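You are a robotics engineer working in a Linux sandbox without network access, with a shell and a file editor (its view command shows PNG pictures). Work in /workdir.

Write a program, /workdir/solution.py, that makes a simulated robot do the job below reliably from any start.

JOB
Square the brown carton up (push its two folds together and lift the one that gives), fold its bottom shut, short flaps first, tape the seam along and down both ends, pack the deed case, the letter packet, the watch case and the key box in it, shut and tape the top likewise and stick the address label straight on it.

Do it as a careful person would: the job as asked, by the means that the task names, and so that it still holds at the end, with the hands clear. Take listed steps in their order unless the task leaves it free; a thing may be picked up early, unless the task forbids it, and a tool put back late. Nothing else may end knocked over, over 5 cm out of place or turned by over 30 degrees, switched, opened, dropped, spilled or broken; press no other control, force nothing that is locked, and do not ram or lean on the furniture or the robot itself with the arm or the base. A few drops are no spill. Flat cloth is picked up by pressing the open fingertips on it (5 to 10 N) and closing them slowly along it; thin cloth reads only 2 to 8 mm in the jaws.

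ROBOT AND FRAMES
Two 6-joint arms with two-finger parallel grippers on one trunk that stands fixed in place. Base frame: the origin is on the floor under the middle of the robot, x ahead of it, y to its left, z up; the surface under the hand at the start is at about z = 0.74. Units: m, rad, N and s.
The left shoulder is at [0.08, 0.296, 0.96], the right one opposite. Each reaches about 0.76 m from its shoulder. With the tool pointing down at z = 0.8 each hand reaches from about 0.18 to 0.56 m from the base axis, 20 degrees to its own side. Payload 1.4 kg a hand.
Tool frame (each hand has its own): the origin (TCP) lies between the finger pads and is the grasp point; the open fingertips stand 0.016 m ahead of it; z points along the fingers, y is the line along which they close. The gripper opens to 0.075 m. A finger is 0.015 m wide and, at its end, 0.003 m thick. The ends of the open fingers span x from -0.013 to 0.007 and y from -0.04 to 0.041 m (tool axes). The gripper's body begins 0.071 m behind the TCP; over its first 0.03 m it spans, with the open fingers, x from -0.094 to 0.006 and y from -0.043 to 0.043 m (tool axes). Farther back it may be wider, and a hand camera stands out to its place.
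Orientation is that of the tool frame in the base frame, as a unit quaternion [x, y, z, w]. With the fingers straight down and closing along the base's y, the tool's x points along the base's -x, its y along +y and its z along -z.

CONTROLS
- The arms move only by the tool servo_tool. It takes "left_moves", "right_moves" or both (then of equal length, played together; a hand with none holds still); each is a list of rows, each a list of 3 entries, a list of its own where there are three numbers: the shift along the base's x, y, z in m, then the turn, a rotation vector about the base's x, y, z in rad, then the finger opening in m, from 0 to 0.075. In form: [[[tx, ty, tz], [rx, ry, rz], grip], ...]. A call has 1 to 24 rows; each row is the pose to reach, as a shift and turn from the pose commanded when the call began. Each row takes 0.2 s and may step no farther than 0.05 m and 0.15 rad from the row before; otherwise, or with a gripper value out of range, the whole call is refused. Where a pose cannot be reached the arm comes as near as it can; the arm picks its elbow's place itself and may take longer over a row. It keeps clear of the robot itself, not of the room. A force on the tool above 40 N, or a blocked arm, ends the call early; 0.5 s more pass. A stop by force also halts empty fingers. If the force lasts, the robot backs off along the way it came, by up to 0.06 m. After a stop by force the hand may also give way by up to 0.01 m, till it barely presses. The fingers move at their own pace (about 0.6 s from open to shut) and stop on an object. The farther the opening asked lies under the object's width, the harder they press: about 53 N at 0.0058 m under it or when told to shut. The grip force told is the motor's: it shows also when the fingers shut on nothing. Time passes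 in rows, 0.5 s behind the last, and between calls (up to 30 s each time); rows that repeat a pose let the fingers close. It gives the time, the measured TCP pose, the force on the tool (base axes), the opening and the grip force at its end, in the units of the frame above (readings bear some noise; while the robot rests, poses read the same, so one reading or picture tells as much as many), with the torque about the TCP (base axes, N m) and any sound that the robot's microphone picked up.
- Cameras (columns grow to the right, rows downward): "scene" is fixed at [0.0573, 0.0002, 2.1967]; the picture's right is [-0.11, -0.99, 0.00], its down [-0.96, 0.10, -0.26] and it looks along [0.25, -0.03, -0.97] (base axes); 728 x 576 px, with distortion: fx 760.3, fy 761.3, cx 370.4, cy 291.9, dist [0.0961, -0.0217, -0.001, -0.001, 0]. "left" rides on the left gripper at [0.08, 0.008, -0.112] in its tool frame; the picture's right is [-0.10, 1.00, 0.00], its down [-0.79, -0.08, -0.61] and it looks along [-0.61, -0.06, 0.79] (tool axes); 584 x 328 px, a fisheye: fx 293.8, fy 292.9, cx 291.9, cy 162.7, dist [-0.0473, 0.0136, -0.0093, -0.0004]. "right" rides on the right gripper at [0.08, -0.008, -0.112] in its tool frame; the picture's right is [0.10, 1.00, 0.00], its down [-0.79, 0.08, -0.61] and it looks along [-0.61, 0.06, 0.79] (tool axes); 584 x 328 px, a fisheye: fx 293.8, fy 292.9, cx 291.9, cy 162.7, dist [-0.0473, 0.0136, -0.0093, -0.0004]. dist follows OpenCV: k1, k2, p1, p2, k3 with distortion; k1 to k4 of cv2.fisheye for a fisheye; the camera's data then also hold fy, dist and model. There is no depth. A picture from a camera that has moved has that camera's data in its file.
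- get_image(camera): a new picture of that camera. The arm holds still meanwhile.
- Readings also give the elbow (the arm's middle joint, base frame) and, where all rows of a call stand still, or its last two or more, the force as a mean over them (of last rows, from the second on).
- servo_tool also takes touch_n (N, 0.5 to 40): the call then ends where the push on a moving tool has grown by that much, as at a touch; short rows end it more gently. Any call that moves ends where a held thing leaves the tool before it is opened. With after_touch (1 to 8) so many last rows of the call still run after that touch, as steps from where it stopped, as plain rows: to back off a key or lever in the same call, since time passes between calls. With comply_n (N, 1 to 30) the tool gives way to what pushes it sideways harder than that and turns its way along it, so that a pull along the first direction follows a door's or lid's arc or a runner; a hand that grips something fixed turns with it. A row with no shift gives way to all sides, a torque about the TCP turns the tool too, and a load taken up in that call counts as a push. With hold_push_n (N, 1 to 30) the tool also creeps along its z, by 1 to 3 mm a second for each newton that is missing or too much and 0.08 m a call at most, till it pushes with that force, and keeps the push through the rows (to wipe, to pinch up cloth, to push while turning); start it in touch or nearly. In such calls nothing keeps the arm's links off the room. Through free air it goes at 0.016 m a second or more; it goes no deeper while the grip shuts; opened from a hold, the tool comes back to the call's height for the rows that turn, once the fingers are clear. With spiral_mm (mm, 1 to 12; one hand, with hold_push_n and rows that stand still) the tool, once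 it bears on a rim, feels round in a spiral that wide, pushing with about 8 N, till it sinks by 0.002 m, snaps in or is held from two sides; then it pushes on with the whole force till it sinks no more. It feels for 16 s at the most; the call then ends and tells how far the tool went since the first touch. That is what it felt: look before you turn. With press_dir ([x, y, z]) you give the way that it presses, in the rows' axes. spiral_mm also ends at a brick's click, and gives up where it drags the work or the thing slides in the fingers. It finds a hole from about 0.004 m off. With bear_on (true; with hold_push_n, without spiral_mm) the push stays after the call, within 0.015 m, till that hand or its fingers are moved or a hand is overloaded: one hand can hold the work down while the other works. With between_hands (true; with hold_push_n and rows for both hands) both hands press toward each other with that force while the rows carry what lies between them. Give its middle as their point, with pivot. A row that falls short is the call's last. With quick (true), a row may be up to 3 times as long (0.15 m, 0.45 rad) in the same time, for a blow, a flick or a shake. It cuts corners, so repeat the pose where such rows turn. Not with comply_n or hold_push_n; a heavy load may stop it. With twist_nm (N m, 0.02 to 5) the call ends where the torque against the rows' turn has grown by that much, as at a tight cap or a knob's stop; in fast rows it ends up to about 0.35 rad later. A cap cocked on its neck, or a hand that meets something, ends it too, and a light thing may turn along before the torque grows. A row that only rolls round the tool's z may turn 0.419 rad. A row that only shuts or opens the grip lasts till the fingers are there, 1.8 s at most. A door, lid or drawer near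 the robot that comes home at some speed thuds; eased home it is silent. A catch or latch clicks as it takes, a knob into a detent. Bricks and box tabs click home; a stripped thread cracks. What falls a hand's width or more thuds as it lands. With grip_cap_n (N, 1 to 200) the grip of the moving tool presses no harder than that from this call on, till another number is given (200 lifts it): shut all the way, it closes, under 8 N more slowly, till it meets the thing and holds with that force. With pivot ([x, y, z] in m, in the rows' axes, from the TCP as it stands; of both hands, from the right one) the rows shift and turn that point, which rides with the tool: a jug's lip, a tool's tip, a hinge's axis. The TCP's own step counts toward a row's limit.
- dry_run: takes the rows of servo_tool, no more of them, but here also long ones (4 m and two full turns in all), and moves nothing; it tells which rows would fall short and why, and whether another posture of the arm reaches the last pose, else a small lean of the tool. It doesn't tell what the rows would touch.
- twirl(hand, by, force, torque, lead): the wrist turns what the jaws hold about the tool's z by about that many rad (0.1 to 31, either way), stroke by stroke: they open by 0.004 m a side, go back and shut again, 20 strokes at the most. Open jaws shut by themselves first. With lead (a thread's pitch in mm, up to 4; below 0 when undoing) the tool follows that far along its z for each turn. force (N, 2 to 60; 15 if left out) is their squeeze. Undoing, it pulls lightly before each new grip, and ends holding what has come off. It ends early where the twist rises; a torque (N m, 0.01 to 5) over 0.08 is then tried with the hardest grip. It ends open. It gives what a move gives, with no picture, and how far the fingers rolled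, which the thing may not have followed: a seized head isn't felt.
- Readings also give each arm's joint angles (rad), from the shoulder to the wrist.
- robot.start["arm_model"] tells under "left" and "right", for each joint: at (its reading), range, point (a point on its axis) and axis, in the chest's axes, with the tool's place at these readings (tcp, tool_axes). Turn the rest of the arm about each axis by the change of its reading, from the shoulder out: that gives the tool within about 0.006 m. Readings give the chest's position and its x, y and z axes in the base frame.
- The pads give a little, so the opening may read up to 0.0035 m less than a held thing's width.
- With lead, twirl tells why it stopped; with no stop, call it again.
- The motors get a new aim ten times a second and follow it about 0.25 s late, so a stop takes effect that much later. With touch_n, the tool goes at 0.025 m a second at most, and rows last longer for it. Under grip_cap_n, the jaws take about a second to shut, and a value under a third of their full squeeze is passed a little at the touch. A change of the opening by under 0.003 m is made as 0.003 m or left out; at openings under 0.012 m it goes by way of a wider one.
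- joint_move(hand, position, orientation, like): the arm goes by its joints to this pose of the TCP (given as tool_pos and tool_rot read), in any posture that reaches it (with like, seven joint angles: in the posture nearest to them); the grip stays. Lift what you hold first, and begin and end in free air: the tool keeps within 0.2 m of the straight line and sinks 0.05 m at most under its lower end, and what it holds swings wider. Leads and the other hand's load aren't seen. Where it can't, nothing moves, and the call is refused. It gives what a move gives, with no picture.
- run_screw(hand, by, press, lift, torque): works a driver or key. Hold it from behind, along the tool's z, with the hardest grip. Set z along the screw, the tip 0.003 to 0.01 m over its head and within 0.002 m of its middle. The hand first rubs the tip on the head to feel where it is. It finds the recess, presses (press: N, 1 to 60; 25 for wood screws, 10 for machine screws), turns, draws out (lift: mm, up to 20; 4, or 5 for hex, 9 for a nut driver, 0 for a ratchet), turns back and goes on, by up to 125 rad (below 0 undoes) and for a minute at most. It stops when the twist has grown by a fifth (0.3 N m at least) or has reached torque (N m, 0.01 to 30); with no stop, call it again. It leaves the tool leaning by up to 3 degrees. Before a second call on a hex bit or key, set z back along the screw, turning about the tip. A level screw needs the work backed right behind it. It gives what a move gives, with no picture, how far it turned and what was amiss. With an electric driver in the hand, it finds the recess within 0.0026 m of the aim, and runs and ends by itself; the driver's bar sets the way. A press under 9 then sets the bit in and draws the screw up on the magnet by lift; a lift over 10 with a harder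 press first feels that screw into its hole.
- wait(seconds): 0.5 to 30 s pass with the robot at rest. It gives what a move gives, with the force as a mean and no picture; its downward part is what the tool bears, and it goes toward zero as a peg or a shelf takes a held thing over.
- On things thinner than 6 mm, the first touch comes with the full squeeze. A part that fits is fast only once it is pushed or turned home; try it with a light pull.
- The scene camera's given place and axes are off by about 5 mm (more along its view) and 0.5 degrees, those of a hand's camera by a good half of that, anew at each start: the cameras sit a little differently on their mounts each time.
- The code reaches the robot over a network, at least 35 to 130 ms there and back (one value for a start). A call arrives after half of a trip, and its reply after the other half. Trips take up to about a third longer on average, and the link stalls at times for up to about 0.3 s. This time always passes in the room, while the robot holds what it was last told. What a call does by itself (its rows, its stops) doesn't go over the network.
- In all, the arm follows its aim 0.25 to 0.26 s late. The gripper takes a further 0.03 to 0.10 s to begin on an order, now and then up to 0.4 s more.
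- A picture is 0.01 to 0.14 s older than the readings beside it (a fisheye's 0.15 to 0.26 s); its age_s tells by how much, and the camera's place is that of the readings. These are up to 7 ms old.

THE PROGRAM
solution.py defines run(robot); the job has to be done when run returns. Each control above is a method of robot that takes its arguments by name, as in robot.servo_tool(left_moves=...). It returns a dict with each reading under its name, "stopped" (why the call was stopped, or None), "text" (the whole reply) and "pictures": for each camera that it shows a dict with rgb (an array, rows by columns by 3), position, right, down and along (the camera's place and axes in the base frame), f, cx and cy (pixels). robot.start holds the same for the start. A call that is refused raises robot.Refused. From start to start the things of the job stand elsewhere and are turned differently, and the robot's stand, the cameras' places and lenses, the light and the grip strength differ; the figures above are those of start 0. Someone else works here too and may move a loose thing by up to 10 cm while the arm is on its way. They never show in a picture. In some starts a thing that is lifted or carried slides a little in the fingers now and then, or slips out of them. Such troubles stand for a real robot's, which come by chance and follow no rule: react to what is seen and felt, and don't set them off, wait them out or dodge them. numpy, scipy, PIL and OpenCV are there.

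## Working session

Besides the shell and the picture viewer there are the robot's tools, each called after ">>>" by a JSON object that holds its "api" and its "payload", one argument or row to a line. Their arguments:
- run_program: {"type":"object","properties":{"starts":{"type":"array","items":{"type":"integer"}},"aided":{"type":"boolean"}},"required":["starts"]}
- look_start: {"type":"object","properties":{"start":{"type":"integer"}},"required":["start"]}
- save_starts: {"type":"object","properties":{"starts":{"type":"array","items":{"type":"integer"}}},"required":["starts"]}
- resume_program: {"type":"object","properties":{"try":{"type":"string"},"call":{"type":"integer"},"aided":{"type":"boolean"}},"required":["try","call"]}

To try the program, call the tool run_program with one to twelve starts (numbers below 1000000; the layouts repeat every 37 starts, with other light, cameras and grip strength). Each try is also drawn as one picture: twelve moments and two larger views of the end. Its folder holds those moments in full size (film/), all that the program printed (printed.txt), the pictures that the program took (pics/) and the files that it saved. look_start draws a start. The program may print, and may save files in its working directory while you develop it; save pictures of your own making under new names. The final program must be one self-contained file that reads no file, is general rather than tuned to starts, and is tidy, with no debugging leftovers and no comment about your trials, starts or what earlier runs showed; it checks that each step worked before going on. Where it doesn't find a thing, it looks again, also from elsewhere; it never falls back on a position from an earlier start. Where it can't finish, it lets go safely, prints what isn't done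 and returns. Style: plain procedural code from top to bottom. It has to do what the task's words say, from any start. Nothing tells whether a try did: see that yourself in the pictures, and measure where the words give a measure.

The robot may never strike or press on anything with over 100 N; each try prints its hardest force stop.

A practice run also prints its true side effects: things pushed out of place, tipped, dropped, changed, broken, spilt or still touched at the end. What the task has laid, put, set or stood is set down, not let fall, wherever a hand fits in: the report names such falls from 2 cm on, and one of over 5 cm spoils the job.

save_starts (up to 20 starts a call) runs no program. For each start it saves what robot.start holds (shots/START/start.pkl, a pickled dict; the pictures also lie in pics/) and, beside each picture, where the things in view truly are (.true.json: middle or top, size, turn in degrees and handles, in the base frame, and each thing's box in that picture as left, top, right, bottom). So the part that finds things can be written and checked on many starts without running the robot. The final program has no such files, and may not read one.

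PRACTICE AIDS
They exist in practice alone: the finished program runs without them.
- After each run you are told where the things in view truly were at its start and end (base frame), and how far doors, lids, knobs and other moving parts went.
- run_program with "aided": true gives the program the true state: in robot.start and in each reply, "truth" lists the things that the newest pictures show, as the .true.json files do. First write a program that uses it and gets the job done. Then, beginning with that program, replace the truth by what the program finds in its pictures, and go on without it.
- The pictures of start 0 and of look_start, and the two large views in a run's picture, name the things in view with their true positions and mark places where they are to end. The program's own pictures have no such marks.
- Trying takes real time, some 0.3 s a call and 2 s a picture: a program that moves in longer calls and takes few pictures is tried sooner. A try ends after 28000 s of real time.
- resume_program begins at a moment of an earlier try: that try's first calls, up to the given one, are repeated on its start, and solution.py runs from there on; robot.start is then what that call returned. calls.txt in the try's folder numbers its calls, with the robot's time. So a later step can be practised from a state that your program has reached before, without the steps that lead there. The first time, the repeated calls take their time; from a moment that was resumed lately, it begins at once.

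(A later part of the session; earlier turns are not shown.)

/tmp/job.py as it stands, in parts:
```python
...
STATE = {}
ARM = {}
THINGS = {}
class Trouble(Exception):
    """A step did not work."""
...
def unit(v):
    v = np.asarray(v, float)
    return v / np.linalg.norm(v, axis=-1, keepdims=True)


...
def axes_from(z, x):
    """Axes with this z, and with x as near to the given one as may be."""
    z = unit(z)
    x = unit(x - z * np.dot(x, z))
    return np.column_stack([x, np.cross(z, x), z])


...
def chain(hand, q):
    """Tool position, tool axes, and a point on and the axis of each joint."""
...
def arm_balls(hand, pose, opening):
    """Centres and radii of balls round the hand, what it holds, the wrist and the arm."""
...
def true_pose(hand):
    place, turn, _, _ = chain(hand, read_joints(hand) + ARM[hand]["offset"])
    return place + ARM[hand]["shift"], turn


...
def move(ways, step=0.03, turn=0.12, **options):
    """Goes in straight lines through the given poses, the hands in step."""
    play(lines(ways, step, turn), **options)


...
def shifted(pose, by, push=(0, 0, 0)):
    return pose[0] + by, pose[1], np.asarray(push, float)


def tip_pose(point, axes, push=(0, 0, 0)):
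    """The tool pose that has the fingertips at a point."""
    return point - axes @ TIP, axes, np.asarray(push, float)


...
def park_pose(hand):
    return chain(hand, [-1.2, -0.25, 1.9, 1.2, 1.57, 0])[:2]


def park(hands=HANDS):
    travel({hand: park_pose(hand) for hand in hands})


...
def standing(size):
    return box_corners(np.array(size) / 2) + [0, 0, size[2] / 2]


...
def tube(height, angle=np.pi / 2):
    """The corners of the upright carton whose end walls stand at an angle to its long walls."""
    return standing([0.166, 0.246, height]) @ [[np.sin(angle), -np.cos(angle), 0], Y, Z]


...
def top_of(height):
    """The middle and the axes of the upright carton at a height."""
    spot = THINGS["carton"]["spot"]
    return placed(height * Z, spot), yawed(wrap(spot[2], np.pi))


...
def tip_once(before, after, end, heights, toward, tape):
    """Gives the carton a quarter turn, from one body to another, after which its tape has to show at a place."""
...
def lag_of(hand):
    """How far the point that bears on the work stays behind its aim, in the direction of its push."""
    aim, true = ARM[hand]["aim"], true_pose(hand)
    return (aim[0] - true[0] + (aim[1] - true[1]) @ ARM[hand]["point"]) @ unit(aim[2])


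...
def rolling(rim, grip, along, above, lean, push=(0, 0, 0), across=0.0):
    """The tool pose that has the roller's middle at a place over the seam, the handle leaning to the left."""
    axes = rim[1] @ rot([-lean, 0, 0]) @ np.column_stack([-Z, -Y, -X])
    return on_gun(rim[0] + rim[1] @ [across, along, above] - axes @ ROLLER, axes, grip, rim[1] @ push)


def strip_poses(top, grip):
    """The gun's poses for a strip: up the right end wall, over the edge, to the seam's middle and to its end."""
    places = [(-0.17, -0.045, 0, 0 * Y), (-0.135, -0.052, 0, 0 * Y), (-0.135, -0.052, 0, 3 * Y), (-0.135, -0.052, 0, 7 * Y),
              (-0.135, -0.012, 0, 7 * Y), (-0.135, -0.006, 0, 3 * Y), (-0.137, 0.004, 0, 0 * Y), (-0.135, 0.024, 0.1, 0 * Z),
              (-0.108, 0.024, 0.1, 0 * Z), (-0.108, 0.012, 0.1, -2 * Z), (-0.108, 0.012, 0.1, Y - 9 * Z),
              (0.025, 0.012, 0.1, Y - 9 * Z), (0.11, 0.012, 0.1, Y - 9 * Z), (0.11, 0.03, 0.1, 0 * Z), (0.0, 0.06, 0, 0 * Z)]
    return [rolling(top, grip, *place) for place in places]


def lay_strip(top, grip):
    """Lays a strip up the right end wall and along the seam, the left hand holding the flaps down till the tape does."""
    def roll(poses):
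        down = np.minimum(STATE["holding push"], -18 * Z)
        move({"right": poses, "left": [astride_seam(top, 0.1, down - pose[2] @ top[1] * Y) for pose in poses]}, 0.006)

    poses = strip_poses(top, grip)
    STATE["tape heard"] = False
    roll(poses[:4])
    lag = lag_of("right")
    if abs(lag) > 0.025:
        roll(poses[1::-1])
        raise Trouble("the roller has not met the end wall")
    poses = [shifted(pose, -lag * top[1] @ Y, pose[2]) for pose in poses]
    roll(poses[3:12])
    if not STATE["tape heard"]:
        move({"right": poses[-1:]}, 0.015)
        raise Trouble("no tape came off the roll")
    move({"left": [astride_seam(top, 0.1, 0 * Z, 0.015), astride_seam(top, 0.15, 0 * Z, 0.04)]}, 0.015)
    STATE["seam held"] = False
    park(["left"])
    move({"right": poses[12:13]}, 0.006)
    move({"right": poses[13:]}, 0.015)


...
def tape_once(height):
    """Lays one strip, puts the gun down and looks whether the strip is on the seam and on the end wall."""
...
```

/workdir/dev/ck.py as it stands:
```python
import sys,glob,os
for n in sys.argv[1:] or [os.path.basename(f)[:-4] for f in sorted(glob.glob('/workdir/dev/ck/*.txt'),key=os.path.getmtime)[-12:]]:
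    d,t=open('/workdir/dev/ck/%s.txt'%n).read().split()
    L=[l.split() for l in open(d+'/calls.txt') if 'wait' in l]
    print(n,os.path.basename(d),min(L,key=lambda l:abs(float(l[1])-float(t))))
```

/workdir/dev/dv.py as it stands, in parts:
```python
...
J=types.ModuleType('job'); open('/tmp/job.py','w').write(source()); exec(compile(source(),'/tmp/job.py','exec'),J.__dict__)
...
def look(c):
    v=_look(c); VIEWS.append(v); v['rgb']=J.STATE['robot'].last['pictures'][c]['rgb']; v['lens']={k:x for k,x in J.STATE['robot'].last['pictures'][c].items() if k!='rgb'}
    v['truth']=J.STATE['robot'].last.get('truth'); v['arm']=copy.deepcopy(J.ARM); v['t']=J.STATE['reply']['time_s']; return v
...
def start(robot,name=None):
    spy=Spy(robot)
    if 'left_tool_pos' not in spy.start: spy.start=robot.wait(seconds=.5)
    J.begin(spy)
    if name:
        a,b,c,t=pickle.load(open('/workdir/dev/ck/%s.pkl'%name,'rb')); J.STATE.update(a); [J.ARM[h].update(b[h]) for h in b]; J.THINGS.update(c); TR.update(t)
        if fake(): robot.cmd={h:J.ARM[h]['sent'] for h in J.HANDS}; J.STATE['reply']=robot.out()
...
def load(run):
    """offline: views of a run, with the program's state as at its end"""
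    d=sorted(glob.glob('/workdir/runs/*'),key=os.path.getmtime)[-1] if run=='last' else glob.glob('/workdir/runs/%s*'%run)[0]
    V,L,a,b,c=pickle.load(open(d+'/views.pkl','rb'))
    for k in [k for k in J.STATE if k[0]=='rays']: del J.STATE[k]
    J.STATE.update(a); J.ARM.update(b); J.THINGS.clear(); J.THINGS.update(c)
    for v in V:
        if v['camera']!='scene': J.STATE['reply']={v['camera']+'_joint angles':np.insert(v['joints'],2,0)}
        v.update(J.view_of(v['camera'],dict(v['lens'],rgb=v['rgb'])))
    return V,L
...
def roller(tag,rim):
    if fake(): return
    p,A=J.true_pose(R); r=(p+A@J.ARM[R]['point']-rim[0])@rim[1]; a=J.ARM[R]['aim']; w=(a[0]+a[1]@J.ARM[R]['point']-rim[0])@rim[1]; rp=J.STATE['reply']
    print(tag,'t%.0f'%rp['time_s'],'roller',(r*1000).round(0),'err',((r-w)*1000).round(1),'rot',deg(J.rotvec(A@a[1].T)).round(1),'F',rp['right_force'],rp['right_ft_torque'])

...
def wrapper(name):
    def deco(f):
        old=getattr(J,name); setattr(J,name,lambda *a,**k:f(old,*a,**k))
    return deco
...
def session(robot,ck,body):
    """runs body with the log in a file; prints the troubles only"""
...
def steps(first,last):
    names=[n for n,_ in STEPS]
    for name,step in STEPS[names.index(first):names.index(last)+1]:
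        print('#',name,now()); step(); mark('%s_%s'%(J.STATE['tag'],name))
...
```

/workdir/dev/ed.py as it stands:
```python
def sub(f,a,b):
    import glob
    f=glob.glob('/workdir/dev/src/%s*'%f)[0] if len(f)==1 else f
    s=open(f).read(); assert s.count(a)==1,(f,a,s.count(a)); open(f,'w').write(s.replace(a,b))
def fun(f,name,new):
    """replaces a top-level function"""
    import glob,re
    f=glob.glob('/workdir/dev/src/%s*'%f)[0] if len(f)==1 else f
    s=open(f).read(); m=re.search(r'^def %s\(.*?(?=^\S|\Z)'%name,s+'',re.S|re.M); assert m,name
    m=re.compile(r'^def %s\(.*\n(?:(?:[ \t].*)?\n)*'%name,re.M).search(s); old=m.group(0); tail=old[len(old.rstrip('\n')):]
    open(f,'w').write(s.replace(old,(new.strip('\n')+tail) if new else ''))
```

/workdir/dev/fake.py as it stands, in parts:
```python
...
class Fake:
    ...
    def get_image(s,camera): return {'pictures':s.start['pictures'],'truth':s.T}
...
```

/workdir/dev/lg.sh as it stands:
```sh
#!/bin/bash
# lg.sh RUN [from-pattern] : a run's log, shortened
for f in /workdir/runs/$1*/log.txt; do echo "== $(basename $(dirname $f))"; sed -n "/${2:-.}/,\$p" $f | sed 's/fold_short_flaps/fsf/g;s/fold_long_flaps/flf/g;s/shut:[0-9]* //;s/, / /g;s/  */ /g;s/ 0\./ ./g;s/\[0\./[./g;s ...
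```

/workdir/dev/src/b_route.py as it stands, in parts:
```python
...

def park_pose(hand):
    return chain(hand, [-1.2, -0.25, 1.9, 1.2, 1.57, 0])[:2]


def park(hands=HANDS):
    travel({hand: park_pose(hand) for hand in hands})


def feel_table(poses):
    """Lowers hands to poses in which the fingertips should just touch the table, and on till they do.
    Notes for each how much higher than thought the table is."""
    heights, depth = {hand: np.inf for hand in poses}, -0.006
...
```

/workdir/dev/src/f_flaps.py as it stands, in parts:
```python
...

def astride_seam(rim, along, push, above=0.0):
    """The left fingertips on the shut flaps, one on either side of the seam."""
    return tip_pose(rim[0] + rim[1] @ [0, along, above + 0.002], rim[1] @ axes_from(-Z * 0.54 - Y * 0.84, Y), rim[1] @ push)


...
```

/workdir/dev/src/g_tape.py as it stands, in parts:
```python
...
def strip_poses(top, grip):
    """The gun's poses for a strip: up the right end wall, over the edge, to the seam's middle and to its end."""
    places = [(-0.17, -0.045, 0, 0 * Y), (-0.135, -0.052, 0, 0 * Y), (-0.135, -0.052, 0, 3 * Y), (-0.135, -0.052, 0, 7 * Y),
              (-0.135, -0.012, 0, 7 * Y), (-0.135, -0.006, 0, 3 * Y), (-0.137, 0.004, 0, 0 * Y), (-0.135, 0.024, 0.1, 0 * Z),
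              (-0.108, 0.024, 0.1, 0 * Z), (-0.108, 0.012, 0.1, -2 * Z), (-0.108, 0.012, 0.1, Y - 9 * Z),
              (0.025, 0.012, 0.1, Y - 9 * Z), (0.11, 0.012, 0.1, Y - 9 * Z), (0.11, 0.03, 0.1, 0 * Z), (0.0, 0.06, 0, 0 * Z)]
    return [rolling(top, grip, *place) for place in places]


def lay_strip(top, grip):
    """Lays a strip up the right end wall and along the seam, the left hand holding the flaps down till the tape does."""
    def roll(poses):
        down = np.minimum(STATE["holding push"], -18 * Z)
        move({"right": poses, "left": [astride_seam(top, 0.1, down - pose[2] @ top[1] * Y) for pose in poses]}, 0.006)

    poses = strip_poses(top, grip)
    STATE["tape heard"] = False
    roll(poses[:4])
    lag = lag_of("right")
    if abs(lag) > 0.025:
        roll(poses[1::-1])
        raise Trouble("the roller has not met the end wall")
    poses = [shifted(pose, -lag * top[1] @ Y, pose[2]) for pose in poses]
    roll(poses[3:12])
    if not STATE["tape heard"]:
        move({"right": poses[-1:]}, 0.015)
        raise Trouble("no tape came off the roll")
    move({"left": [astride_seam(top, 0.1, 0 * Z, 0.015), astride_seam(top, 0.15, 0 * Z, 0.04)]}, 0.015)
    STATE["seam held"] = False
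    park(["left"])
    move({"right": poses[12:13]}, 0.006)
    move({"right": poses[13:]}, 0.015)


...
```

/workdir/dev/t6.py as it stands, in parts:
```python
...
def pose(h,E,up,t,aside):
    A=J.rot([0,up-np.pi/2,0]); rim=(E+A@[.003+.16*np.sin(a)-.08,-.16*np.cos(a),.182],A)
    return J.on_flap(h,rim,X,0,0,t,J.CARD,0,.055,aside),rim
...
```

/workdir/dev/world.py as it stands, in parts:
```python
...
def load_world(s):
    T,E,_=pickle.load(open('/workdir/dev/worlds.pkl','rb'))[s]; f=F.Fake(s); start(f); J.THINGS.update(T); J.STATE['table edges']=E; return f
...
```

View /workdir/v/a.png

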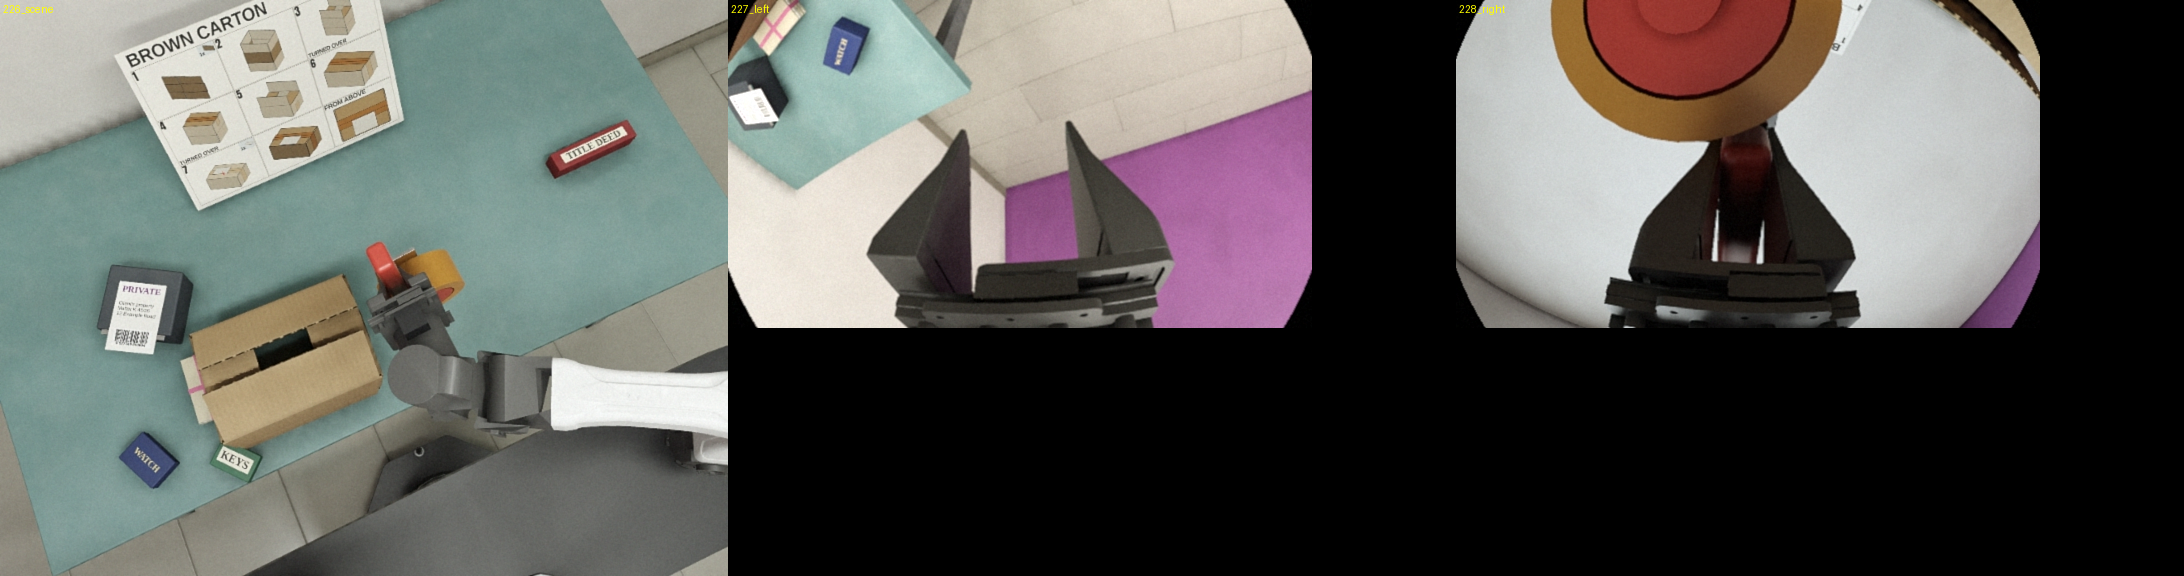

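```bash
cd /workdir; cat > dev/tr_strip.py <<'E'
from dv import *
@wrapper('move')
def _(old,ways,*a,**k):
    if sys._getframe(2).f_code.co_name!='roll': return old(ways,*a,**k)
    for i in range(len(ways[R])):
        old({h:w[i:i+1] for h,w in ways.items()},*a,**k)
        roller('  r',J.top_of(J.THINGS['carton']['body'][:,2].max())); J.look('scene'); g=TR['red tape gun']
        print('       L',J.STATE['reply']['left_force'],'gun',g['centre'],g.get('tilt'),'C',TR['brown carton inside']['top'],TR['brown carton right wall']['centre'],'rip' in J.STATE['reply']['text'])
E
cat > solution.py <<'E'
import sys; sys.path.insert(0,'/workdir/dev')
from tr_strip import *
def body():
    J.STATE['seam held']=True; J.tape_once(J.ONE_END_SHUT)
def run(robot): session(robot,'105_76_bottom',body)
E
```

```text
(no output)
```

>>> {"api": "resume_program", "payload": {
  "try": "105_start76",
  "call": 166,
  "aided": true
}}

```text
start 76: the program ran to its end; ended at 387 s after 59 calls; force stops 0; side effects: none; picture: runs/108_start76/film.png
truly, at the start (base frame, m): deed case middle [0.571, -0.465, 0.758], turned -89.0 degrees; brown carton inside top [0.425, 0.057, 0.823], turned -104.0 degrees; letter packet middle [0.454, 0.282, 0.752], turned -26.0 degrees; watch case middle [0.384, 0.458, 0.756], turned -155.0 degrees; key box middle [0.695, 0.185, 0.753], turned -110.0 degrees; address label middle [0.596, 0.388, 0.815], turned -121.0 degrees; brown carton back bottom flap middle [0.339, -0.086, 0.751], turned to 0.0 degrees (shut 90.0, open 0.0); brown carton back wall middle [0.428, -0.109, 0.751], turned to 178.0 degrees (shut 90.0, open 0.0); brown carton front bottom flap middle [0.379, 0.069, 0.742], turned to 0.0 degrees (shut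 90.0, open 0.0); brown carton back top flap middle [0.516, -0.132, 0.751], turned to 0.0 degrees (shut 90.0, open 0.0); brown carton left bottom flap middle [0.393, 0.107, 0.748], turned to 0.0 degrees (shut 90.0, open 0.0); brown carton left wall middle [0.478, 0.085, 0.748], turned to 2.0 degrees (shut 90.0, open 0.0); brown carton front top flap middle [0.556, 0.023, 0.742], turned to 0.0 degrees (shut 90.0, open 0.0); brown carton left top flap middle [0.563, 0.063, 0.748], turned to 0.0 degrees (shut 90.0, open 0.0); red tape gun middle [0.573, -0.261, 0.769], turned 11.0 degrees; label feeder middle [0.618, 0.374, 0.777], turned -121.0 degrees
truly, at the end (base frame, m): brown carton middle [0.33, 0.007, 0.871], turned -89.0 degrees; deed case middle [0.571, -0.465, 0.758], turned -89.0 degrees; brown carton inside top [0.412, 0.008, 0.916], turned -89.0 degrees; letter packet middle [0.454, 0.282, 0.752], turned -26.0 degrees; watch case middle [0.384, 0.458, 0.756], turned -155.0 degrees; key box middle [0.33, 0.323, 0.753], turned -141.0 degrees; address label middle [0.596, 0.388, 0.815], turned -121.0 degrees; brown carton right bottom flap middle [0.414, -0.076, 0.912], turned to 99.2 degrees (shut 90.0, open 0.0); brown carton right wall middle [0.414, -0.116, 0.871], turned to 88.4 degrees (shut 90.0, open 0.0); brown carton back bottom flap middle [0.453, 0.005, 0.922], turned to 90.3 degrees (shut 90.0, open 0.0); brown carton front bottom flap middle [0.371, 0.008, 0.922], turned to 90.3 degrees (shut 90.0, open 0.0); brown carton right top flap middle [0.414, -0.116, 0.784], turned to 0.2 degrees (shut 90.0, open 0.0); brown carton back wall middle [0.494, 0.005, 0.871], turned to 91.6 degrees (shut 90.0, open 0.0); brown carton left bottom flap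 middle [0.41, 0.087, 0.918], turned to 90.0 degrees (shut 90.0, open 0.0); brown carton back top flap middle [0.493, 0.005, 0.78], turned to 1.1 degrees (shut 90.0, open 0.0); brown carton front top flap middle [0.331, 0.007, 0.78], turned to 0.8 degrees (shut 90.0, open 0.0)
truly, parts that move: brown carton back bottom flap turns from 90 (shut) to 0 (open) degrees: 0 at the start, -2.8 to 90.3 on the way, 90.3 at the end; brown carton back wall turns from 90 (shut) to 0 (open) degrees: 178 at the start, 87.7 to 178 on the way, 91.6 at the end; brown carton front bottom flap turns from 90 (shut) to 0 (open) degrees: 0 at the start, -0.5 to 90.3 on the way, 90.3 at the end; brown carton back top flap turns from 90 (shut) to 0 (open) degrees: 0 at the start, 0 to 2.1 on the way, 1.1 at the end; brown carton left bottom flap turns from 90 (shut) to 0 (open) degrees: 0 at the start, 0 to 96.3 on the way, 90 at the end; brown carton left wall turns from 90 (shut) to 0 (open) degrees: 2 at the start, 2 to 92.3 on the way, 88.4 at the end; brown carton front top flap turns from 90 (shut) to 0 (open) degrees: 0 at the start, -0.1 to 3 on the way, 0.8 at the end; brown carton left top flap turns from 90 (shut) to 0 (open) degrees: 0 at the start, -1 to 0 on the way, -1 at the end
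# END t387
```

```bash
cd /workdir; dev/lg.sh $(ls runs | tail -1 | cut -c1-3)
```

```text
== 108_start76
 carton t303 90 [ .411 -. -.034] .96 [ .437 .826 6.151 200. ] true ([.407 .001 .916] -92.0) lb 90 rb 99 fb 90 bb 90 lt -1
 find gun scene None err False
 find gun scene [ .403 -.481 1.037] .70 err None
 find gun right [ .397 -.486 1.04 ] .63 err (array([-3. 1.]) 2)
 grip (array([ .152 -.033 -. ]) np.float64(0.9442176870748299) 1470)
 r t329 roller [ 1. -168. -41.] err [1.4 2. 3.7] rot [ .6 -.5 .1] F [.6 .0 -3.9] [.07 .03 .02]
 L [-.9 -.4 21.3] gun [.407 -.215 1.023] 92 C [.407 .002 .916] [.403 -.122 .871] True
 r t331 roller [ . -141. -51.] err [ .3 -5.6 .6] rot [-.8 -.1 -.6] F [-.6 -2.7 -4.9] [-.06 .01 .0]
 L [.3 -.3 21.0] gun [.407 -.186 1.014] 92 C [.407 .002 .916] [.403 -.122 .871] True
 r t332 roller [ 1. -138. -52.] err [ 1.4 -2.5 .5] rot [-.4 -.3 -.2] F [-.9 -3.8 -3.9] [-.58 .04 -.02]
 L [.5 -.8 18.4] gun [.408 -.185 1.014] 92 C [.407 .003 .917] [.403 -.121 .873] True
 r t333 roller [ 8. -122. -41.] err [ 8.2 12.6 10.9] rot [ 2.7 -1.9 .2] F [.6 -4.8 -3.0] [-1.04 .07 -.01]
 L [-.8 .9 16.9] gun [.412 -.18 1.021] 94 C [.412 .017 .923] [.413 -.11 .886] True
 wall lag -12.6 [.6 -4.8 -3.0] [-.8 .9 16.9]
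 r t335 roller [ 9. -118. -42.] err [ 8.7 4.6 10.2] rot [ 1.6 -2.1 -.9] F [.8 -5.9 -3.0] [-1.17 -.01 -.03]
 L [.4 .5 17.7] gun [.411 -.173 1.022] 94 C [.412 .02 .923] [.414 -.107 .886] True
 r t337 roller [ 7. -112. -4.] err [ 6.8 10. 8.2] rot [ 2.1 -1.8 .3] F [-.2 -6.4 -5.3] [-.95 -.03 .04]
 L [.1 1.6 19.4] gun [.412 -.168 1.059] 94 C [.412 .024 .925] [.414 -.107 .886] True
 r t338 roller [ 2. -127. -6.] err [ 2.2 -4.8 .2] rot [-.5 -.5 -.6] F [.1 -3.4 -4.3] [-.58 -.03 .01]
 L [-.9 -1.2 17.8] gun [.409 -.175 1.059] 93 C [.412 .01 .917] [.414 -.107 .886] True
 r t339 roller [ 3. -128. 6.] err [ 2.7 -3.4 2.5] rot [-.4 -.6 -.7] F [-.2 -.2 -4.7] [.09 .0 -.01]
 L [.1 -.9 20.1] gun [.409 -.172 1.072] 93 C [.412 .009 .916] [.414 -.107 .886] True
 r t341 roller [ 2. -120. 27.] err [2.5 2. 2.9] rot [ .6 -.6 .2] F [-1.2 -1.1 -5.7] [.11 -.02 .03]
 L [.5 -.7 18.9] gun [.41 -.153 1.096] 93 C [.412 .009 .916] [.414 -.107 .886] True
 r t343 roller [ 1. -94. 26.] err [1.1 1.3 2.2] rot [ .4 -.3 .3] F [-1.2 -.5 -5.3] [.12 .0 .02]
 L [.2 .1 19.8] gun [.41 -.127 1.096] 92 C [.412 .009 .916] [.414 -.107 .886] True
 r t344 roller [ -. -96. 11.] err [-.2 -.5 -.8] rot [-.1 .1 .1] F [-.3 -.2 -1.7] [.16 .05 -.01]
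 L [-.2 -.3 19.4] gun [.41 -.127 1.082] 92 C [.412 .009 .916] [.414 -.107 .886] True
 r t346 roller [ -2. -94. 10.] err [-2. 1.1 -2.2] rot [.3 .3 .4] F [.9 -1.0 3.1] [.17 -.08 -.03]
 L [.8 -.5 19.2] gun [.409 -.127 1.081] 92 C [.412 .009 .916] [.414 -.107 .886] True
 r t351 roller [-2. 34. 9.] err [-1.8 -3.4 -2.9] rot [-.7 .3 .3] F [-.6 -1.1 4.7] [.06 .06 .05]
 L [.0 -.8 19.0] gun [.413 .003 1.082] 92 C [.412 .009 .916] [.414 -.107 .886] True
 NOTE t365 heard: snap
 carton t379 90 [.416 .004 .001] .89 [ .496 .67 6.618 200. ] true ([.412 .008 .916] -89.0) rb 99
 share right tape 1.00
 share scene tape 1.00
# END t387
```

```bash
cd /workdir; python - <<'E'
import sys,re; sys.path.insert(0,'dev')
from ed import *
fun('f','astride_seam','''def astride_seam(rim, push, above=0.0, back=0.0):
    """The left fingertips on the shut flaps, one on either side of the seam."""
    return tip_pose(rim[0] + rim[1] @ [0, 0.035 + back, above + 0.002], rim[1] @ axes_from(-Z * 0.54 - Y * 0.84, Y), rim[1] @ push)
''')
for f in ('dev/src/f_flaps.py','dev/src/g_tape.py'):
    s=open(f).read()
    s=re.sub(r'astride_seam\((rim|top|top_of\(height\)), 0\.1, ',r'astride_seam(\1, ',s)
    s=s.replace('astride_seam(top, 0.15, 0 * Z, 0.04)','astride_seam(top, 0 * Z, 0.04, 0.1)').replace('(0.025, 0.012, 0.1, Y - 9 * Z)','(-0.035, 0.012, 0.1, Y - 9 * Z)')
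    open(f,'w').write(s)
fun('b','park_pose','''def park_pose(hand):
    """The pose beside the robot in which an arm hides least of the table from the scene camera."""
    eye = np.array(STATE["robot"].start["pictures"]["scene"]["position"])
    sights = unit(np.array(list(itertools.product((0.25, 0.35, 0.45, 0.55), np.arange(-0.4, 0.41, 0.1), [TABLE]))) - eye)

    def hidden(pose):
        centres, radii = arm_balls(hand, pose, OPEN)
        return (np.linalg.norm(np.cross(sights[:, None], centres - eye), axis=2) < radii).any(1).sum() // 3

    return min((chain(hand, [-1.2, *bends, 1.57, 0])[:2] for bends in ((-0.25, 1.9, 1.2), (1.0, 0.9, 0.3))), key=hidden)
''')
sub('b','''np.array(STATE["robot"].start["pictures"]["scene"]["position"])''','''STATE["scene eye"]''')
sub('a','''    THINGS.clear()
''','''    STATE["scene eye"] = np.array(robot.get_image(camera="scene")["pictures"]["scene"]["position"])
    THINGS.clear()
''')
sub('dev/tr_strip.py',"print('       L',","print('       L',((J.true_pose(L)[0]-J.ARM[L]['aim'][0])*1000).round(),")
E
grep -n astride_seam dev/src/*.py | cut -c1-190; grep -n "def get_image" -A6 dev/fake.py; python - <<'E'
import sys,glob,re,json; sys.path.insert(0,'/workdir/dev')
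from world import *
load_world(0)
for f in glob.glob('shots/*/pics/000_scene.json')+glob.glob('runs/10[35]*/pics/000_scene.json'):
    J.STATE['scene eye']=np.array(json.load(open(f))['position']); r=[abs(J.park_pose(h)[0][1])>.6 for h in J.HANDS]
    if any(r): print(f.split('/')[1],r,J.park_pose(J.HANDS[int(r[1])])[0])
E
cat > solution.py <<'E'
import sys; sys.path.insert(0,'/workdir/dev')
from tr_strip import *
def body():
    steps('bottom','bottom'); J.STATE['seam held']=True; J.tape_once(J.ONE_END_SHUT)
def run(robot): session(robot,'105_76_square_up',body)
E
python dev/ck.py 105_76_square_up
```

```text
dev/src/f_flaps.py:39:def astride_seam(rim, push, above=0.0, back=0.0):
dev/src/f_flaps.py:118:    move({"left": [astride_seam(rim, 0 * Z, 0.025)]}, 0.015, jaws={"left": 0.05})
dev/src/f_flaps.py:119:    move({"left": [astride_seam(rim, 0 * Z), astride_seam(rim, -force * Z)]}, 0.01)
dev/src/f_flaps.py:121:          "left": [astride_seam(rim, STATE["holding push"])]}, 0.01)
dev/src/g_tape.py:115:        move({"right": poses, "left": [astride_seam(top, down - pose[2] @ top[1] * Y) for pose in poses]}, 0.006)
dev/src/g_tape.py:129:    move({"left": [astride_seam(top, 0 * Z, 0.015), astride_seam(top, 0 * Z, 0.04, 0.1)]}, 0.015)
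dev/src/g_tape.py:161:    travel({"left": astride_seam(top, 0 * Z, 0.04, 0.1)})
dev/src/g_tape.py:163:    move({"left": [astride_seam(top, 0 * Z, 0.01), astride_seam(top, -10 * Z)]}, 0.01)
dev/src/g_tape.py:170:        play({"left": [astride_seam(top_of(height), STATE["holding push"])]})
27:    def get_image(s,camera): return {'pictures':s.start['pictures'],'truth':s.T}
28-if __name__=='__main__':
29-    f=Fake(int(sys.argv[1]))
30-    D=np.array([[-1,0,0],[0,1,0],[0,0,-1.]])
31-    for h,a in zip(('left','right'),sys.argv[2:]):
32-        f.cmd[h]=(np.array(eval(a),float),D)
33-    f.start.update(f.out())
24 [np.True_, np.False_] [0.3   0.917 0.903]
103_start63 [np.False_, np.True_] [ 0.3   -0.917  0.903]
105_start91 [np.False_, np.True_] [ 0.3   -0.917  0.903]
105_76_square_up 105_start76 ['131', '231.7', 's', 'wait']
```

>>> {"api": "resume_program", "payload": {
  "try": "105_start76",
  "call": 131,
  "aided": true
}}

```text
start 76: the program ran to its end; ended at 388 s after 96 calls; force stops 0; side effects: none; picture: runs/109_start76/film.png
truly, at the start (base frame, m): deed case middle [0.571, -0.465, 0.758], turned -89.0 degrees; brown carton inside top [0.425, 0.057, 0.823], turned -104.0 degrees; letter packet middle [0.454, 0.282, 0.752], turned -26.0 degrees; watch case middle [0.384, 0.458, 0.756], turned -155.0 degrees; key box middle [0.695, 0.185, 0.753], turned -110.0 degrees; address label middle [0.596, 0.388, 0.815], turned -121.0 degrees; brown carton back bottom flap middle [0.339, -0.086, 0.751], turned to 0.0 degrees (shut 90.0, open 0.0); brown carton back wall middle [0.428, -0.109, 0.751], turned to 178.0 degrees (shut 90.0, open 0.0); brown carton front bottom flap middle [0.379, 0.069, 0.742], turned to 0.0 degrees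 (shut 90.0, open 0.0); brown carton back top flap middle [0.516, -0.132, 0.751], turned to 0.0 degrees (shut 90.0, open 0.0); brown carton left bottom flap middle [0.393, 0.107, 0.748], turned to 0.0 degrees (shut 90.0, open 0.0); brown carton left wall middle [0.478, 0.085, 0.748], turned to 2.0 degrees (shut 90.0, open 0.0); brown carton front top flap middle [0.556, 0.023, 0.742], turned to 0.0 degrees (shut 90.0, open 0.0); brown carton left top flap middle [0.563, 0.063, 0.748], turned to 0.0 degrees (shut 90.0, open 0.0); red tape gun middle [0.573, -0.261, 0.769], turned 11.0 degrees; label feeder middle [0.618, 0.374, 0.777], turned -121.0 degrees
truly, at the end (base frame, m): brown carton middle [0.341, 0.257, 0.871], turned -87.0 degrees; deed case middle [0.571, -0.465, 0.758], turned -89.0 degrees; brown carton inside top [0.423, 0.262, 0.916], turned -87.0 degrees; letter packet middle [0.458, 0.409, 0.752], turned 1.0 degrees; watch case middle [0.384, 0.458, 0.756], turned -155.0 degrees; key box middle [0.307, 0.375, 0.753], turned -122.0 degrees; address label middle [0.596, 0.388, 0.815], turned -121.0 degrees; brown carton right bottom flap middle [0.429, 0.177, 0.912], turned to 98.9 degrees (shut 90.0, open 0.0); brown carton right wall middle [0.43, 0.137, 0.871], turned to 87.6 degrees (shut 90.0, open 0.0); brown carton front bottom flap middle [0.373, 0.259, 0.947], turned to 52.8 degrees (shut 90.0, open 0.0); brown carton back bottom flap middle [0.473, 0.258, 0.947], turned to 52.2 degrees (shut 90.0, open 0.0); brown carton right top flap middle [0.43, 0.137, 0.784], turned to 0.2 degrees (shut 90.0, open 0.0); brown carton back wall middle [0.505, 0.26, 0.871], turned to 92.4 degrees (shut 90.0, open 0.0); brown carton left bottom flap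 middle [0.417, 0.34, 0.919], turned to 88.8 degrees (shut 90.0, open 0.0); brown carton front top flap middle [0.341, 0.257, 0.78], turned to 0.5 degrees (shut 90.0, open 0.0); brown carton back top flap middle [0.504, 0.26, 0.78], turned to 1.1 degrees (shut 90.0, open 0.0)
truly, parts that move: brown carton back bottom flap turns from 90 (shut) to 0 (open) degrees: 0 at the start, -2.8 to 90.3 on the way, 52.2 at the end; brown carton back wall turns from 90 (shut) to 0 (open) degrees: 178 at the start, 87.7 to 178 on the way, 92.4 at the end; brown carton front bottom flap turns from 90 (shut) to 0 (open) degrees: 0 at the start, -0.5 to 90.3 on the way, 52.8 at the end; brown carton back top flap turns from 90 (shut) to 0 (open) degrees: 0 at the start, 0 to 1.1 on the way, 1.1 at the end; brown carton left bottom flap turns from 90 (shut) to 0 (open) degrees: 0 at the start, 0 to 94.5 on the way, 88.8 at the end; brown carton left wall turns from 90 (shut) to 0 (open) degrees: 2 at the start, 2 to 92.3 on the way, 87.6 at the end; brown carton front top flap turns from 90 (shut) to 0 (open) degrees: 0 at the start, 0 to 3 on the way, 0.5 at the end; brown carton left top flap turns from 90 (shut) to 0 (open) degrees: 0 at the start, -1 to 0.9 on the way, 0.9 at the end
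FAILED t388 Trouble('the tape does not lie as it should') body:4 tape_once:1568
```

```bash
cd /workdir; dev/lg.sh $(ls runs | tail -1 | cut -c1-3)
```

```text
== 109_start76
# bottom t232
 flap right 5.9 N
 flap left 4.5 N
 flap left 6.0 N
 flap left 6.0 N
 carton t302 90 [ .41 -.002 -.035] .99 [ .462 .671 6.516 200. ] true ([.406 .0 .916] -92.0) lb 90 rb 100 fb 90 bb 90 lt -1
 find gun scene None err False
 find gun scene [ .404 -.481 1.033] .73 err None
 find gun right [ .398 -.486 1.037] .63 err (array([-2. 1.]) 1)
 grip (array([ .136 -.034 -. ]) np.float64(0.9409769335142469) 1474)
 r t328 roller [ 1. -167. -41.] err [.6 2.9 3.6] rot [ .5 -.3 .1] F [.1 .4 -3.6] [.05 .02 .0]
 L [-2. -2. -1.] [-.4 -.1 20.7] gun [.406 -.216 1.023] 93 C [.406 .0 .916] [.403 -.123 .871] True
 r t330 roller [ 1. -140. -51.] err [ 1.3 -4.8 1. ] rot [-.5 -.4 -.6] F [-1.1 -.2 -4.0] [-.04 -.02 -.03]
 L [-2. -2. -1.] [-.5 -1.0 20.9] gun [.406 -.187 1.014] 93 C [.406 .0 .916] [.403 -.123 .871] True
 r t331 roller [ 1. -137. -51.] err [ 1. -2.4 1.3] rot [-.3 -.3 -.2] F [.1 -3.4 -4.1] [-.64 .06 -.07]
 L [-5. -5. -.] [-.6 .4 17.8] gun [.407 -.187 1.015] 93 C [.406 .0 .916] [.403 -.123 .871] True
 r t332 roller [ 5. -111. -40.] err [ 4.9 23.8 11.6] rot [ 4.5 -1.7 1.5] F [.5 -5.0 -3.2] [-.89 .16 .03]
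 L [-5. -8. 1.] [-.1 .5 16.9] gun [.41 -.174 1.02] 94 C [.409 .024 .916] [.409 -.099 .871] True
 wall lag -23.8 [.5 -5.0 -3.2] [-.1 .5 16.9]
 r t334 roller [ 6. -92. -42.] err [ 5.8 19.3 9.7] rot [ 3.7 -1.7 1.2] F [-2.1 -6.5 -5.1] [-.93 .1 .08]
 L [-6. -8. .] [.2 -1.1 16.0] gun [.411 -.153 1.019] 95 C [.408 .043 .916] [.409 -.081 .871] True
 r t336 roller [ 6. -92. -2.] err [ 5.7 19.6 9.5] rot [ 3.7 -1.7 1.2] F [-.3 -5.6 -5.6] [-.86 .06 .06]
 L [-6. -8. .] [.3 .3 16.6] gun [.41 -.153 1.058] 94 C [.408 .043 .916] [.409 -.081 .871] True
 r t337 roller [ 8. -88. 8.] err [ 7.6 23.5 14.3] rot [ 4.7 -2.2 .9] F [-1.5 -.9 -5.0] [.01 .02 .0]
 L [-5. -5. -.] [1.1 .0 18.4] gun [.411 -.148 1.069] 95 C [.408 .043 .916] [.41 -.081 .871] True
 r t339 roller [ 2. -111. 6.] err [2.1 1.8 2.2] rot [ .6 -.6 .1] F [-.3 .7 -3.3] [.08 -.01 -.01]
 L [-5. -3. -1.] [-.5 -1.4 19.5] gun [.408 -.159 1.071] 94 C [.408 .043 .916] [.41 -.081 .871] True
 r t341 roller [ 2. -108. 26.] err [1.5 3.1 2.3] rot [ .7 -.6 .2] F [-.9 -.3 -5.4] [.09 .02 -.01]
 L [-5. -3. -1.] [.9 -.7 20.0] gun [.408 -.144 1.095] 94 C [.408 .043 .916] [.41 -.081 .871] True
 r t342 roller [ 1. -85. 24.] err [ 1. -.3 .5] rot [-.1 -.4 .2] F [.1 -.3 -5.2] [.11 .03 .0]
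 L [-5. -3. -1.] [.4 -.3 19.4] gun [.409 -.117 1.094] 94 C [.408 .043 .916] [.41 -.081 .871] True
 r t344 roller [ -4. -90. 6.] err [-4.2 -5.9 -5.7] rot [-1.4 1. .2] F [.5 -.4 -3.4] [.04 .0 .0]
 L [-5. -3. -1.] [.4 .1 19.1] gun [.406 -.119 1.078] 92 C [.408 .043 .916] [.41 -.081 .871] True
 r t345 roller [ -23. -101. -13.] err [-22.8 -17.1 -25.4] rot [-4.4 5.1 1.8] F [-1.5 -.2 -4.6] [.13 -.03 -.01]
 L [-5. -5. -.] [-.3 .2 18.5] gun [.399 -.122 1.058] 88 C [.408 .043 .916] [.41 -.081 .871] True
 r t348 roller [-28. -92. -17.] err [-27.9 -81.2 -29.3] rot [-16.4 6.8 -1.7] F [.1 -6.6 -5.0] [-.86 -.07 .15]
 L [-5. -5. -.] [.1 -.2 19.2] gun [.397 -.086 1.056] 87 C [.408 .043 .916] [.41 -.081 .871] True
 NOTE t351 heard: snap
 carton t379 90 [.428 .254 .032] .83 [ .572 .514 7.907 200. ] true ([.423 .262 .916] -87.0) lb 89 fb 53 bb 52
 share right tape 1.00
 share scene tape .00
FAILED t388 Trouble('the tape does not lie as it should') body:4 tape_once:1568
end C [.341 .257 .871] yaw -87.0 tilt 90 | I [.423 .262 .916] | babo 52 | bato 1 | frbo 53 | lebo 89 | ribo 99 | riwa 88
```

```bash
cd /workdir; python - <<'E'
import sys,re; sys.path.insert(0,'dev')
from ed import *
sub('f','0.035 + back','0.06 + back')
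fun('g','strip_poses','''def strip_poses(top, grip):
    """The gun's poses for a strip: up the right end wall, over the edge, to the seam's middle and to its end."""
    places = [(-0.17, -0.045, 0, 0 * Y), (-0.135, -0.052, 0, 0 * Y), (-0.135, -0.052, 0, 3 * Y), (-0.135, -0.052, 0, 5.5 * Y),
              (-0.135, -0.012, 0, 5.5 * Y), (-0.135, -0.008, 0, 3 * Y), (-0.137, 0.004, 0, 0 * Y), (-0.135, 0.026, 0.1, 0 * Z),
              (-0.103, 0.026, 0.1, 0 * Z), (-0.103, 0.012, 0.1, -2 * Z), (-0.103, 0.012, 0.1, Y - 9 * Z),
              (-0.012, 0.012, 0.1, Y - 9 * Z), (0.105, 0.012, 0.1, Y - 9 * Z), (0.105, 0.03, 0.1, 0 * Z), (0.0, 0.06, 0, 0 * Z)]
    return [rolling(top, grip, *place) for place in places]
''')
fun('g','lay_strip','''def lay_strip(top, grip):
    """Lays a strip up the right end wall and along the seam, the left hand holding the flaps down till the tape does."""
    poses = strip_poses(top, grip)
    STATE["tape heard"] = False
    move({"right": poses[:1], "left": [astride_seam(top, -28 * Z)]}, 0.006)
    for stretch in (slice(1, 4), slice(3, 5)):
        move({"right": poses[stretch]}, 0.006)
        lag = lag_of("right")
        if abs(lag) > 0.025:
            move({"right": poses[1::-1]}, 0.01)
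            raise Trouble("the roller has not met the end wall")
        poses = [shifted(pose, -lag * top[1] @ Y, pose[2]) for pose in poses]
    move({"right": poses[5:11]}, 0.006)
    if lag_of("right") < -0.015 or not STATE["tape heard"]:
        move({"right": [poses[7], shifted(poses[7], 0.03 * Z - 0.09 * Y)]}, 0.01)
        raise Trouble("the tape has not come over the edge")
    move({"right": poses[11:12]}, 0.006)
    move({"left": [astride_seam(top, 0 * Z, 0.015), astride_seam(top, 0 * Z, 0.04, 0.1)]}, 0.015)
    STATE["seam held"] = False
    park(["left"])
    move({"right": poses[12:13]}, 0.006)
    move({"right": poses[13:]}, 0.015)
''')
E
cat > solution.py <<'E'
import sys; sys.path.insert(0,'/workdir/dev')
from dv import *
@wrapper('move')
def _(old,ways,*a,**k):
    if sys._getframe(2).f_code.co_name!='carry_carton': return old(ways,*a,**k)
    for i in range(len(ways[R])):
        old({h:w[i:i+1] for h,w in ways.items()},*a,**k); J.look('scene'); J.look('right'); t=TR['brown carton']
        print(i,*['%s%s e%s F%s'%(h[0],J.true_pose(h)[0]+J.true_pose(h)[1]@J.TIP,((J.true_pose(h)[0]-J.ARM[h]['aim'][0])*1000).round(),J.STATE['reply'][h+'_force']) for h in J.HANDS],TR['brown carton left wall']['centre'],t['tilt'],t['yaw'])
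def body():
    J.tip_once(J.tube(J.ONE_END_SHUT),J.standing([J.ONE_END_SHUT, 0.246, 0.166]) - 0.0392 * X,J.STATE['work spot'],(0.131, 0.083), 0.05, (0.03, 0.083))
def run(robot): session(robot,'105_62_tape1',body)
E
python dev/ck.py 105_62_tape1
```

```text
105_62_tape1 105_start62 ['272', '503.4', 's', 'wait']
```

>>> {"api": "resume_program", "payload": {
  "try": "105_start62",
  "call": 272,
  "aided": true
}}

```text
start 62: the program ran to its end; ended at 537 s after 57 calls; force stops 0; side effects: cp carton left top is still touched; cp carton back top is still touched; cp carton right top is still touched; picture: runs/110_start62/film.png
truly, at the start (base frame, m): brown carton middle [0.491, 0.038, 0.742], turned -88.0 degrees; deed case middle [0.61, -0.494, 0.758], turned 108.0 degrees; brown carton inside top [0.446, 0.036, 0.823], turned -88.0 degrees; letter packet middle [0.445, 0.342, 0.752], turned 67.0 degrees; watch case middle [0.652, 0.45, 0.756], turned 148.0 degrees; key box middle [0.713, -0.055, 0.753], turned -74.0 degrees; address label middle [0.656, 0.273, 0.815], turned -100.0 degrees; brown carton right bottom flap middle [0.41, -0.165, 0.745], turned to -0.0 degrees (shut 90.0, open 0.0); brown carton back bottom flap middle [0.405, -0.125, 0.751], turned to 0.0 degrees (shut 90.0, open 0.0); red tape gun middle [0.606, -0.308, 0.769], turned 5.0 degrees
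truly, at the end (base frame, m): brown carton middle [0.329, -0.016, 0.74], turned 90.0 degrees; deed case middle [0.61, -0.494, 0.758], turned 108.0 degrees; brown carton inside top [0.347, -0.016, 0.831], turned 90.0 degrees; letter packet middle [0.445, 0.342, 0.752], turned 67.0 degrees; watch case middle [0.652, 0.45, 0.756], turned 148.0 degrees; key box middle [0.697, -0.075, 0.753], turned -72.0 degrees; address label middle [0.656, 0.273, 0.815], turned -100.0 degrees; brown carton left wall middle [0.305, -0.135, 0.818], turned to 87.8 degrees (shut 90.0, open 0.0); brown carton left bottom flap middle [0.35, -0.095, 0.831], turned to 89.9 degrees (shut 90.0, open 0.0); brown carton left top flap middle [0.221, -0.135, 0.792], turned to 0.1 degrees (shut 90.0, open 0.0); brown carton right wall middle [0.305, 0.108, 0.818], turned to 87.8 degrees (shut 90.0, open 0.0); brown carton back bottom flap middle [0.341, -0.01, 0.872], turned to 90.2 degrees (shut 90.0, open 0.0); brown carton front bottom flap middle [0.365, -0.016, 0.794], turned to 90.2 degrees (shut 90.0, open 0.0); brown carton back wall middle [0.28, -0.01, 0.896], turned to 92.2 degrees (shut 90.0, open 0.0); brown carton back top flap middle [0.193, -0.01, 0.869], turned to -0.5 degrees (shut 90.0, open 0.0); brown carton right top flap middle [0.221, 0.108, 0.792], turned to 1.1 degrees (shut 90.0, open 0.0)
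truly, parts that move: brown carton right bottom flap turns from 90 (shut) to 0 (open) degrees: -0 at the start, -0 to 172 on the way, 97.1 at the end; brown carton back bottom flap turns from 90 (shut) to 0 (open) degrees: 0 at the start, -2.8 to 90.3 on the way, 90.2 at the end; brown carton left bottom flap turns from 90 (shut) to 0 (open) degrees: 0 at the start, -0.6 to 97.5 on the way, 89.9 at the end; brown carton left wall turns from 90 (shut) to 0 (open) degrees: 2 at the start, 2 to 94.1 on the way, 87.8 at the end; brown carton front bottom flap turns from 90 (shut) to 0 (open) degrees: 0 at the start, -0.5 to 90.3 on the way, 90.2 at the end; brown carton left top flap turns from 90 (shut) to 0 (open) degrees: 0 at the start, -0.9 to 0.1 on the way, 0.1 at the end; brown carton front top flap turns from 90 (shut) to 0 (open) degrees: 0 at the start, -2.4 to 2.9 on the way, 0 at the end; brown carton back wall turns from 90 (shut) to 0 (open) degrees: 178 at the start, 85.9 to 178 on the way, 92.2 at the end
# END t537
```

```bash
cd /workdir; dev/lg.sh $(ls runs | tail -1 | cut -c1-3)
```

```text
== 110_start62
 carton t503 90 [.436 .008 3.182] .98 [ .569 .823 7.335 200. ] true ([.427 .005 .916] 93.0) lb 90 rb 99 fb 90 bb 90
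 carton t509 90 [.436 .008 3.183] .99 [ .564 .828 7.252 200. ] true ([.427 .005 .916] 93.0) lb 90 rb 99 fb 90 bb 90
0 l[.381 .162 .911] e[ 1. . -.] F[-.3 -.7 -.1] r[ .392 -.15 .91 ] e[ . -1. -.] F[.4 .8 -.3] [.432 -.114 .871] 90 93.0
1 l[.38 .147 .871] e[-. -. -.] F[.3 .7 1.3] r[ .391 -.135 .871] e[ . -. -.] F[-1.0 .0 .8] [.432 -.114 .871] 90 93.0
2 l[.381 .134 .869] e[ 1. 2. -2.] F[-.9 1.9 .6] r[ .393 -.123 .871] e[ 2. -3. -.] F[-1.0 -3.5 .4] [.435 -.111 .871] 90 93.0
3 l[.383 .134 .869] e[ 2. 2. -2.] F[-.1 4.6 1.1] r[ .393 -.122 .871] e[ 2. -2. -.] F[-.7 -4.2 -.2] [.436 -.111 .871] 90 93.0
4 l[.382 .133 .87 ] e[ 2. 1. -1.] F[.0 8.7 .5] r[ .392 -.121 .871] e[ 1. -1. .] F[-.8 -7.5 1.0] [.435 -.111 .871] 90 93.0
5 l[.381 .133 .893] e[ 1. 1. -3.] F[-.4 8.3 -2.0] r[ .392 -.121 .894] e[ 1. -1. -2.] F[.6 -7.6 -.9] [.434 -.111 .884] 80 92.0
6 l[.385 .133 .923] e[ 2. 2. -3.] F[.8 8.0 -1.0] r[ .392 -.122 .924] e[ 1. -1. -2.] F[1.4 -7.4 -1.6] [.427 -.113 .896] 60 91.0
7 l[.383 .12 .953] e[-4. -9. 7.] F[-.7 -.4 .2] r[ .389 -.116 .95 ] e[-5. 6. 5.] F[1.4 -.5 .3] [.305 -.135 .818] 17 90.0
8 l[.391 .119 .96 ] e[ -4. -10. 8.] F[-.7 .4 -.5] r[ .395 -.115 .959] e[-4. 7. 7.] F[-.1 .2 -.7] [.305 -.135 .818] 17 90.0
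9 l[.402 .117 .954] e[ -3. -11. 8.] F[-.8 -.1 .4] r[ .405 -.116 .955] e[-3. 7. 9.] F[-1.0 .8 .7] [.305 -.135 .818] 17 90.0
10 l[.416 .116 .936] e[ -1. -10. 8.] F[-1.7 -.9 .4] r[ .417 -.116 .935] e[-2. 8. 8.] F[-.5 .9 -.5] [.305 -.135 .818] 17 90.0
11 l[.429 .115 .906] e[ -. -11. 8.] F[-1.9 -.2 .8] r[ .429 -.118 .907] e[-1. 8. 8.] F[-1.4 .3 .7] [.305 -.135 .818] 17 90.0
12 l[.431 .115 .882] e[ 1. -11. 8.] F[.8 -.3 -.3] r[ .43 -.117 .882] e[1. 8. 9.] F[-.5 .5 .9] [.305 -.135 .818] 17 90.0
13 l[.43 .125 .874] e[ . -1. 1.] F[.0 .6 .3] r[ .43 -.125 .874] e[. . 1.] F[-.6 -.2 .9] [.305 -.135 .818] 17 90.0
14 l[.43 .14 .874] e[ 1. -1. .] F[-1.1 -1.0 .8] r[ .43 -.141 .874] e[. . 1.] F[-1.4 -.5 -.3] [.305 -.135 .818] 17 90.0
15 l[.431 .154 .912] e[ 1. -2. -1.] F[-.3 -.9 -.4] r[ .43 -.155 .913] e[ 1. 1. -.] F[.3 -.7 -.5] [.305 -.135 .818] 17 90.0
 carton t534 90 [ .308 -.013 .002] .84 [ .702 1.634 11.242 200. ] true ([.347 -.016 .831] 90.0) lb 90 fb 90 bb 90 rt 1
 share right tape 1.00
# END t537
```

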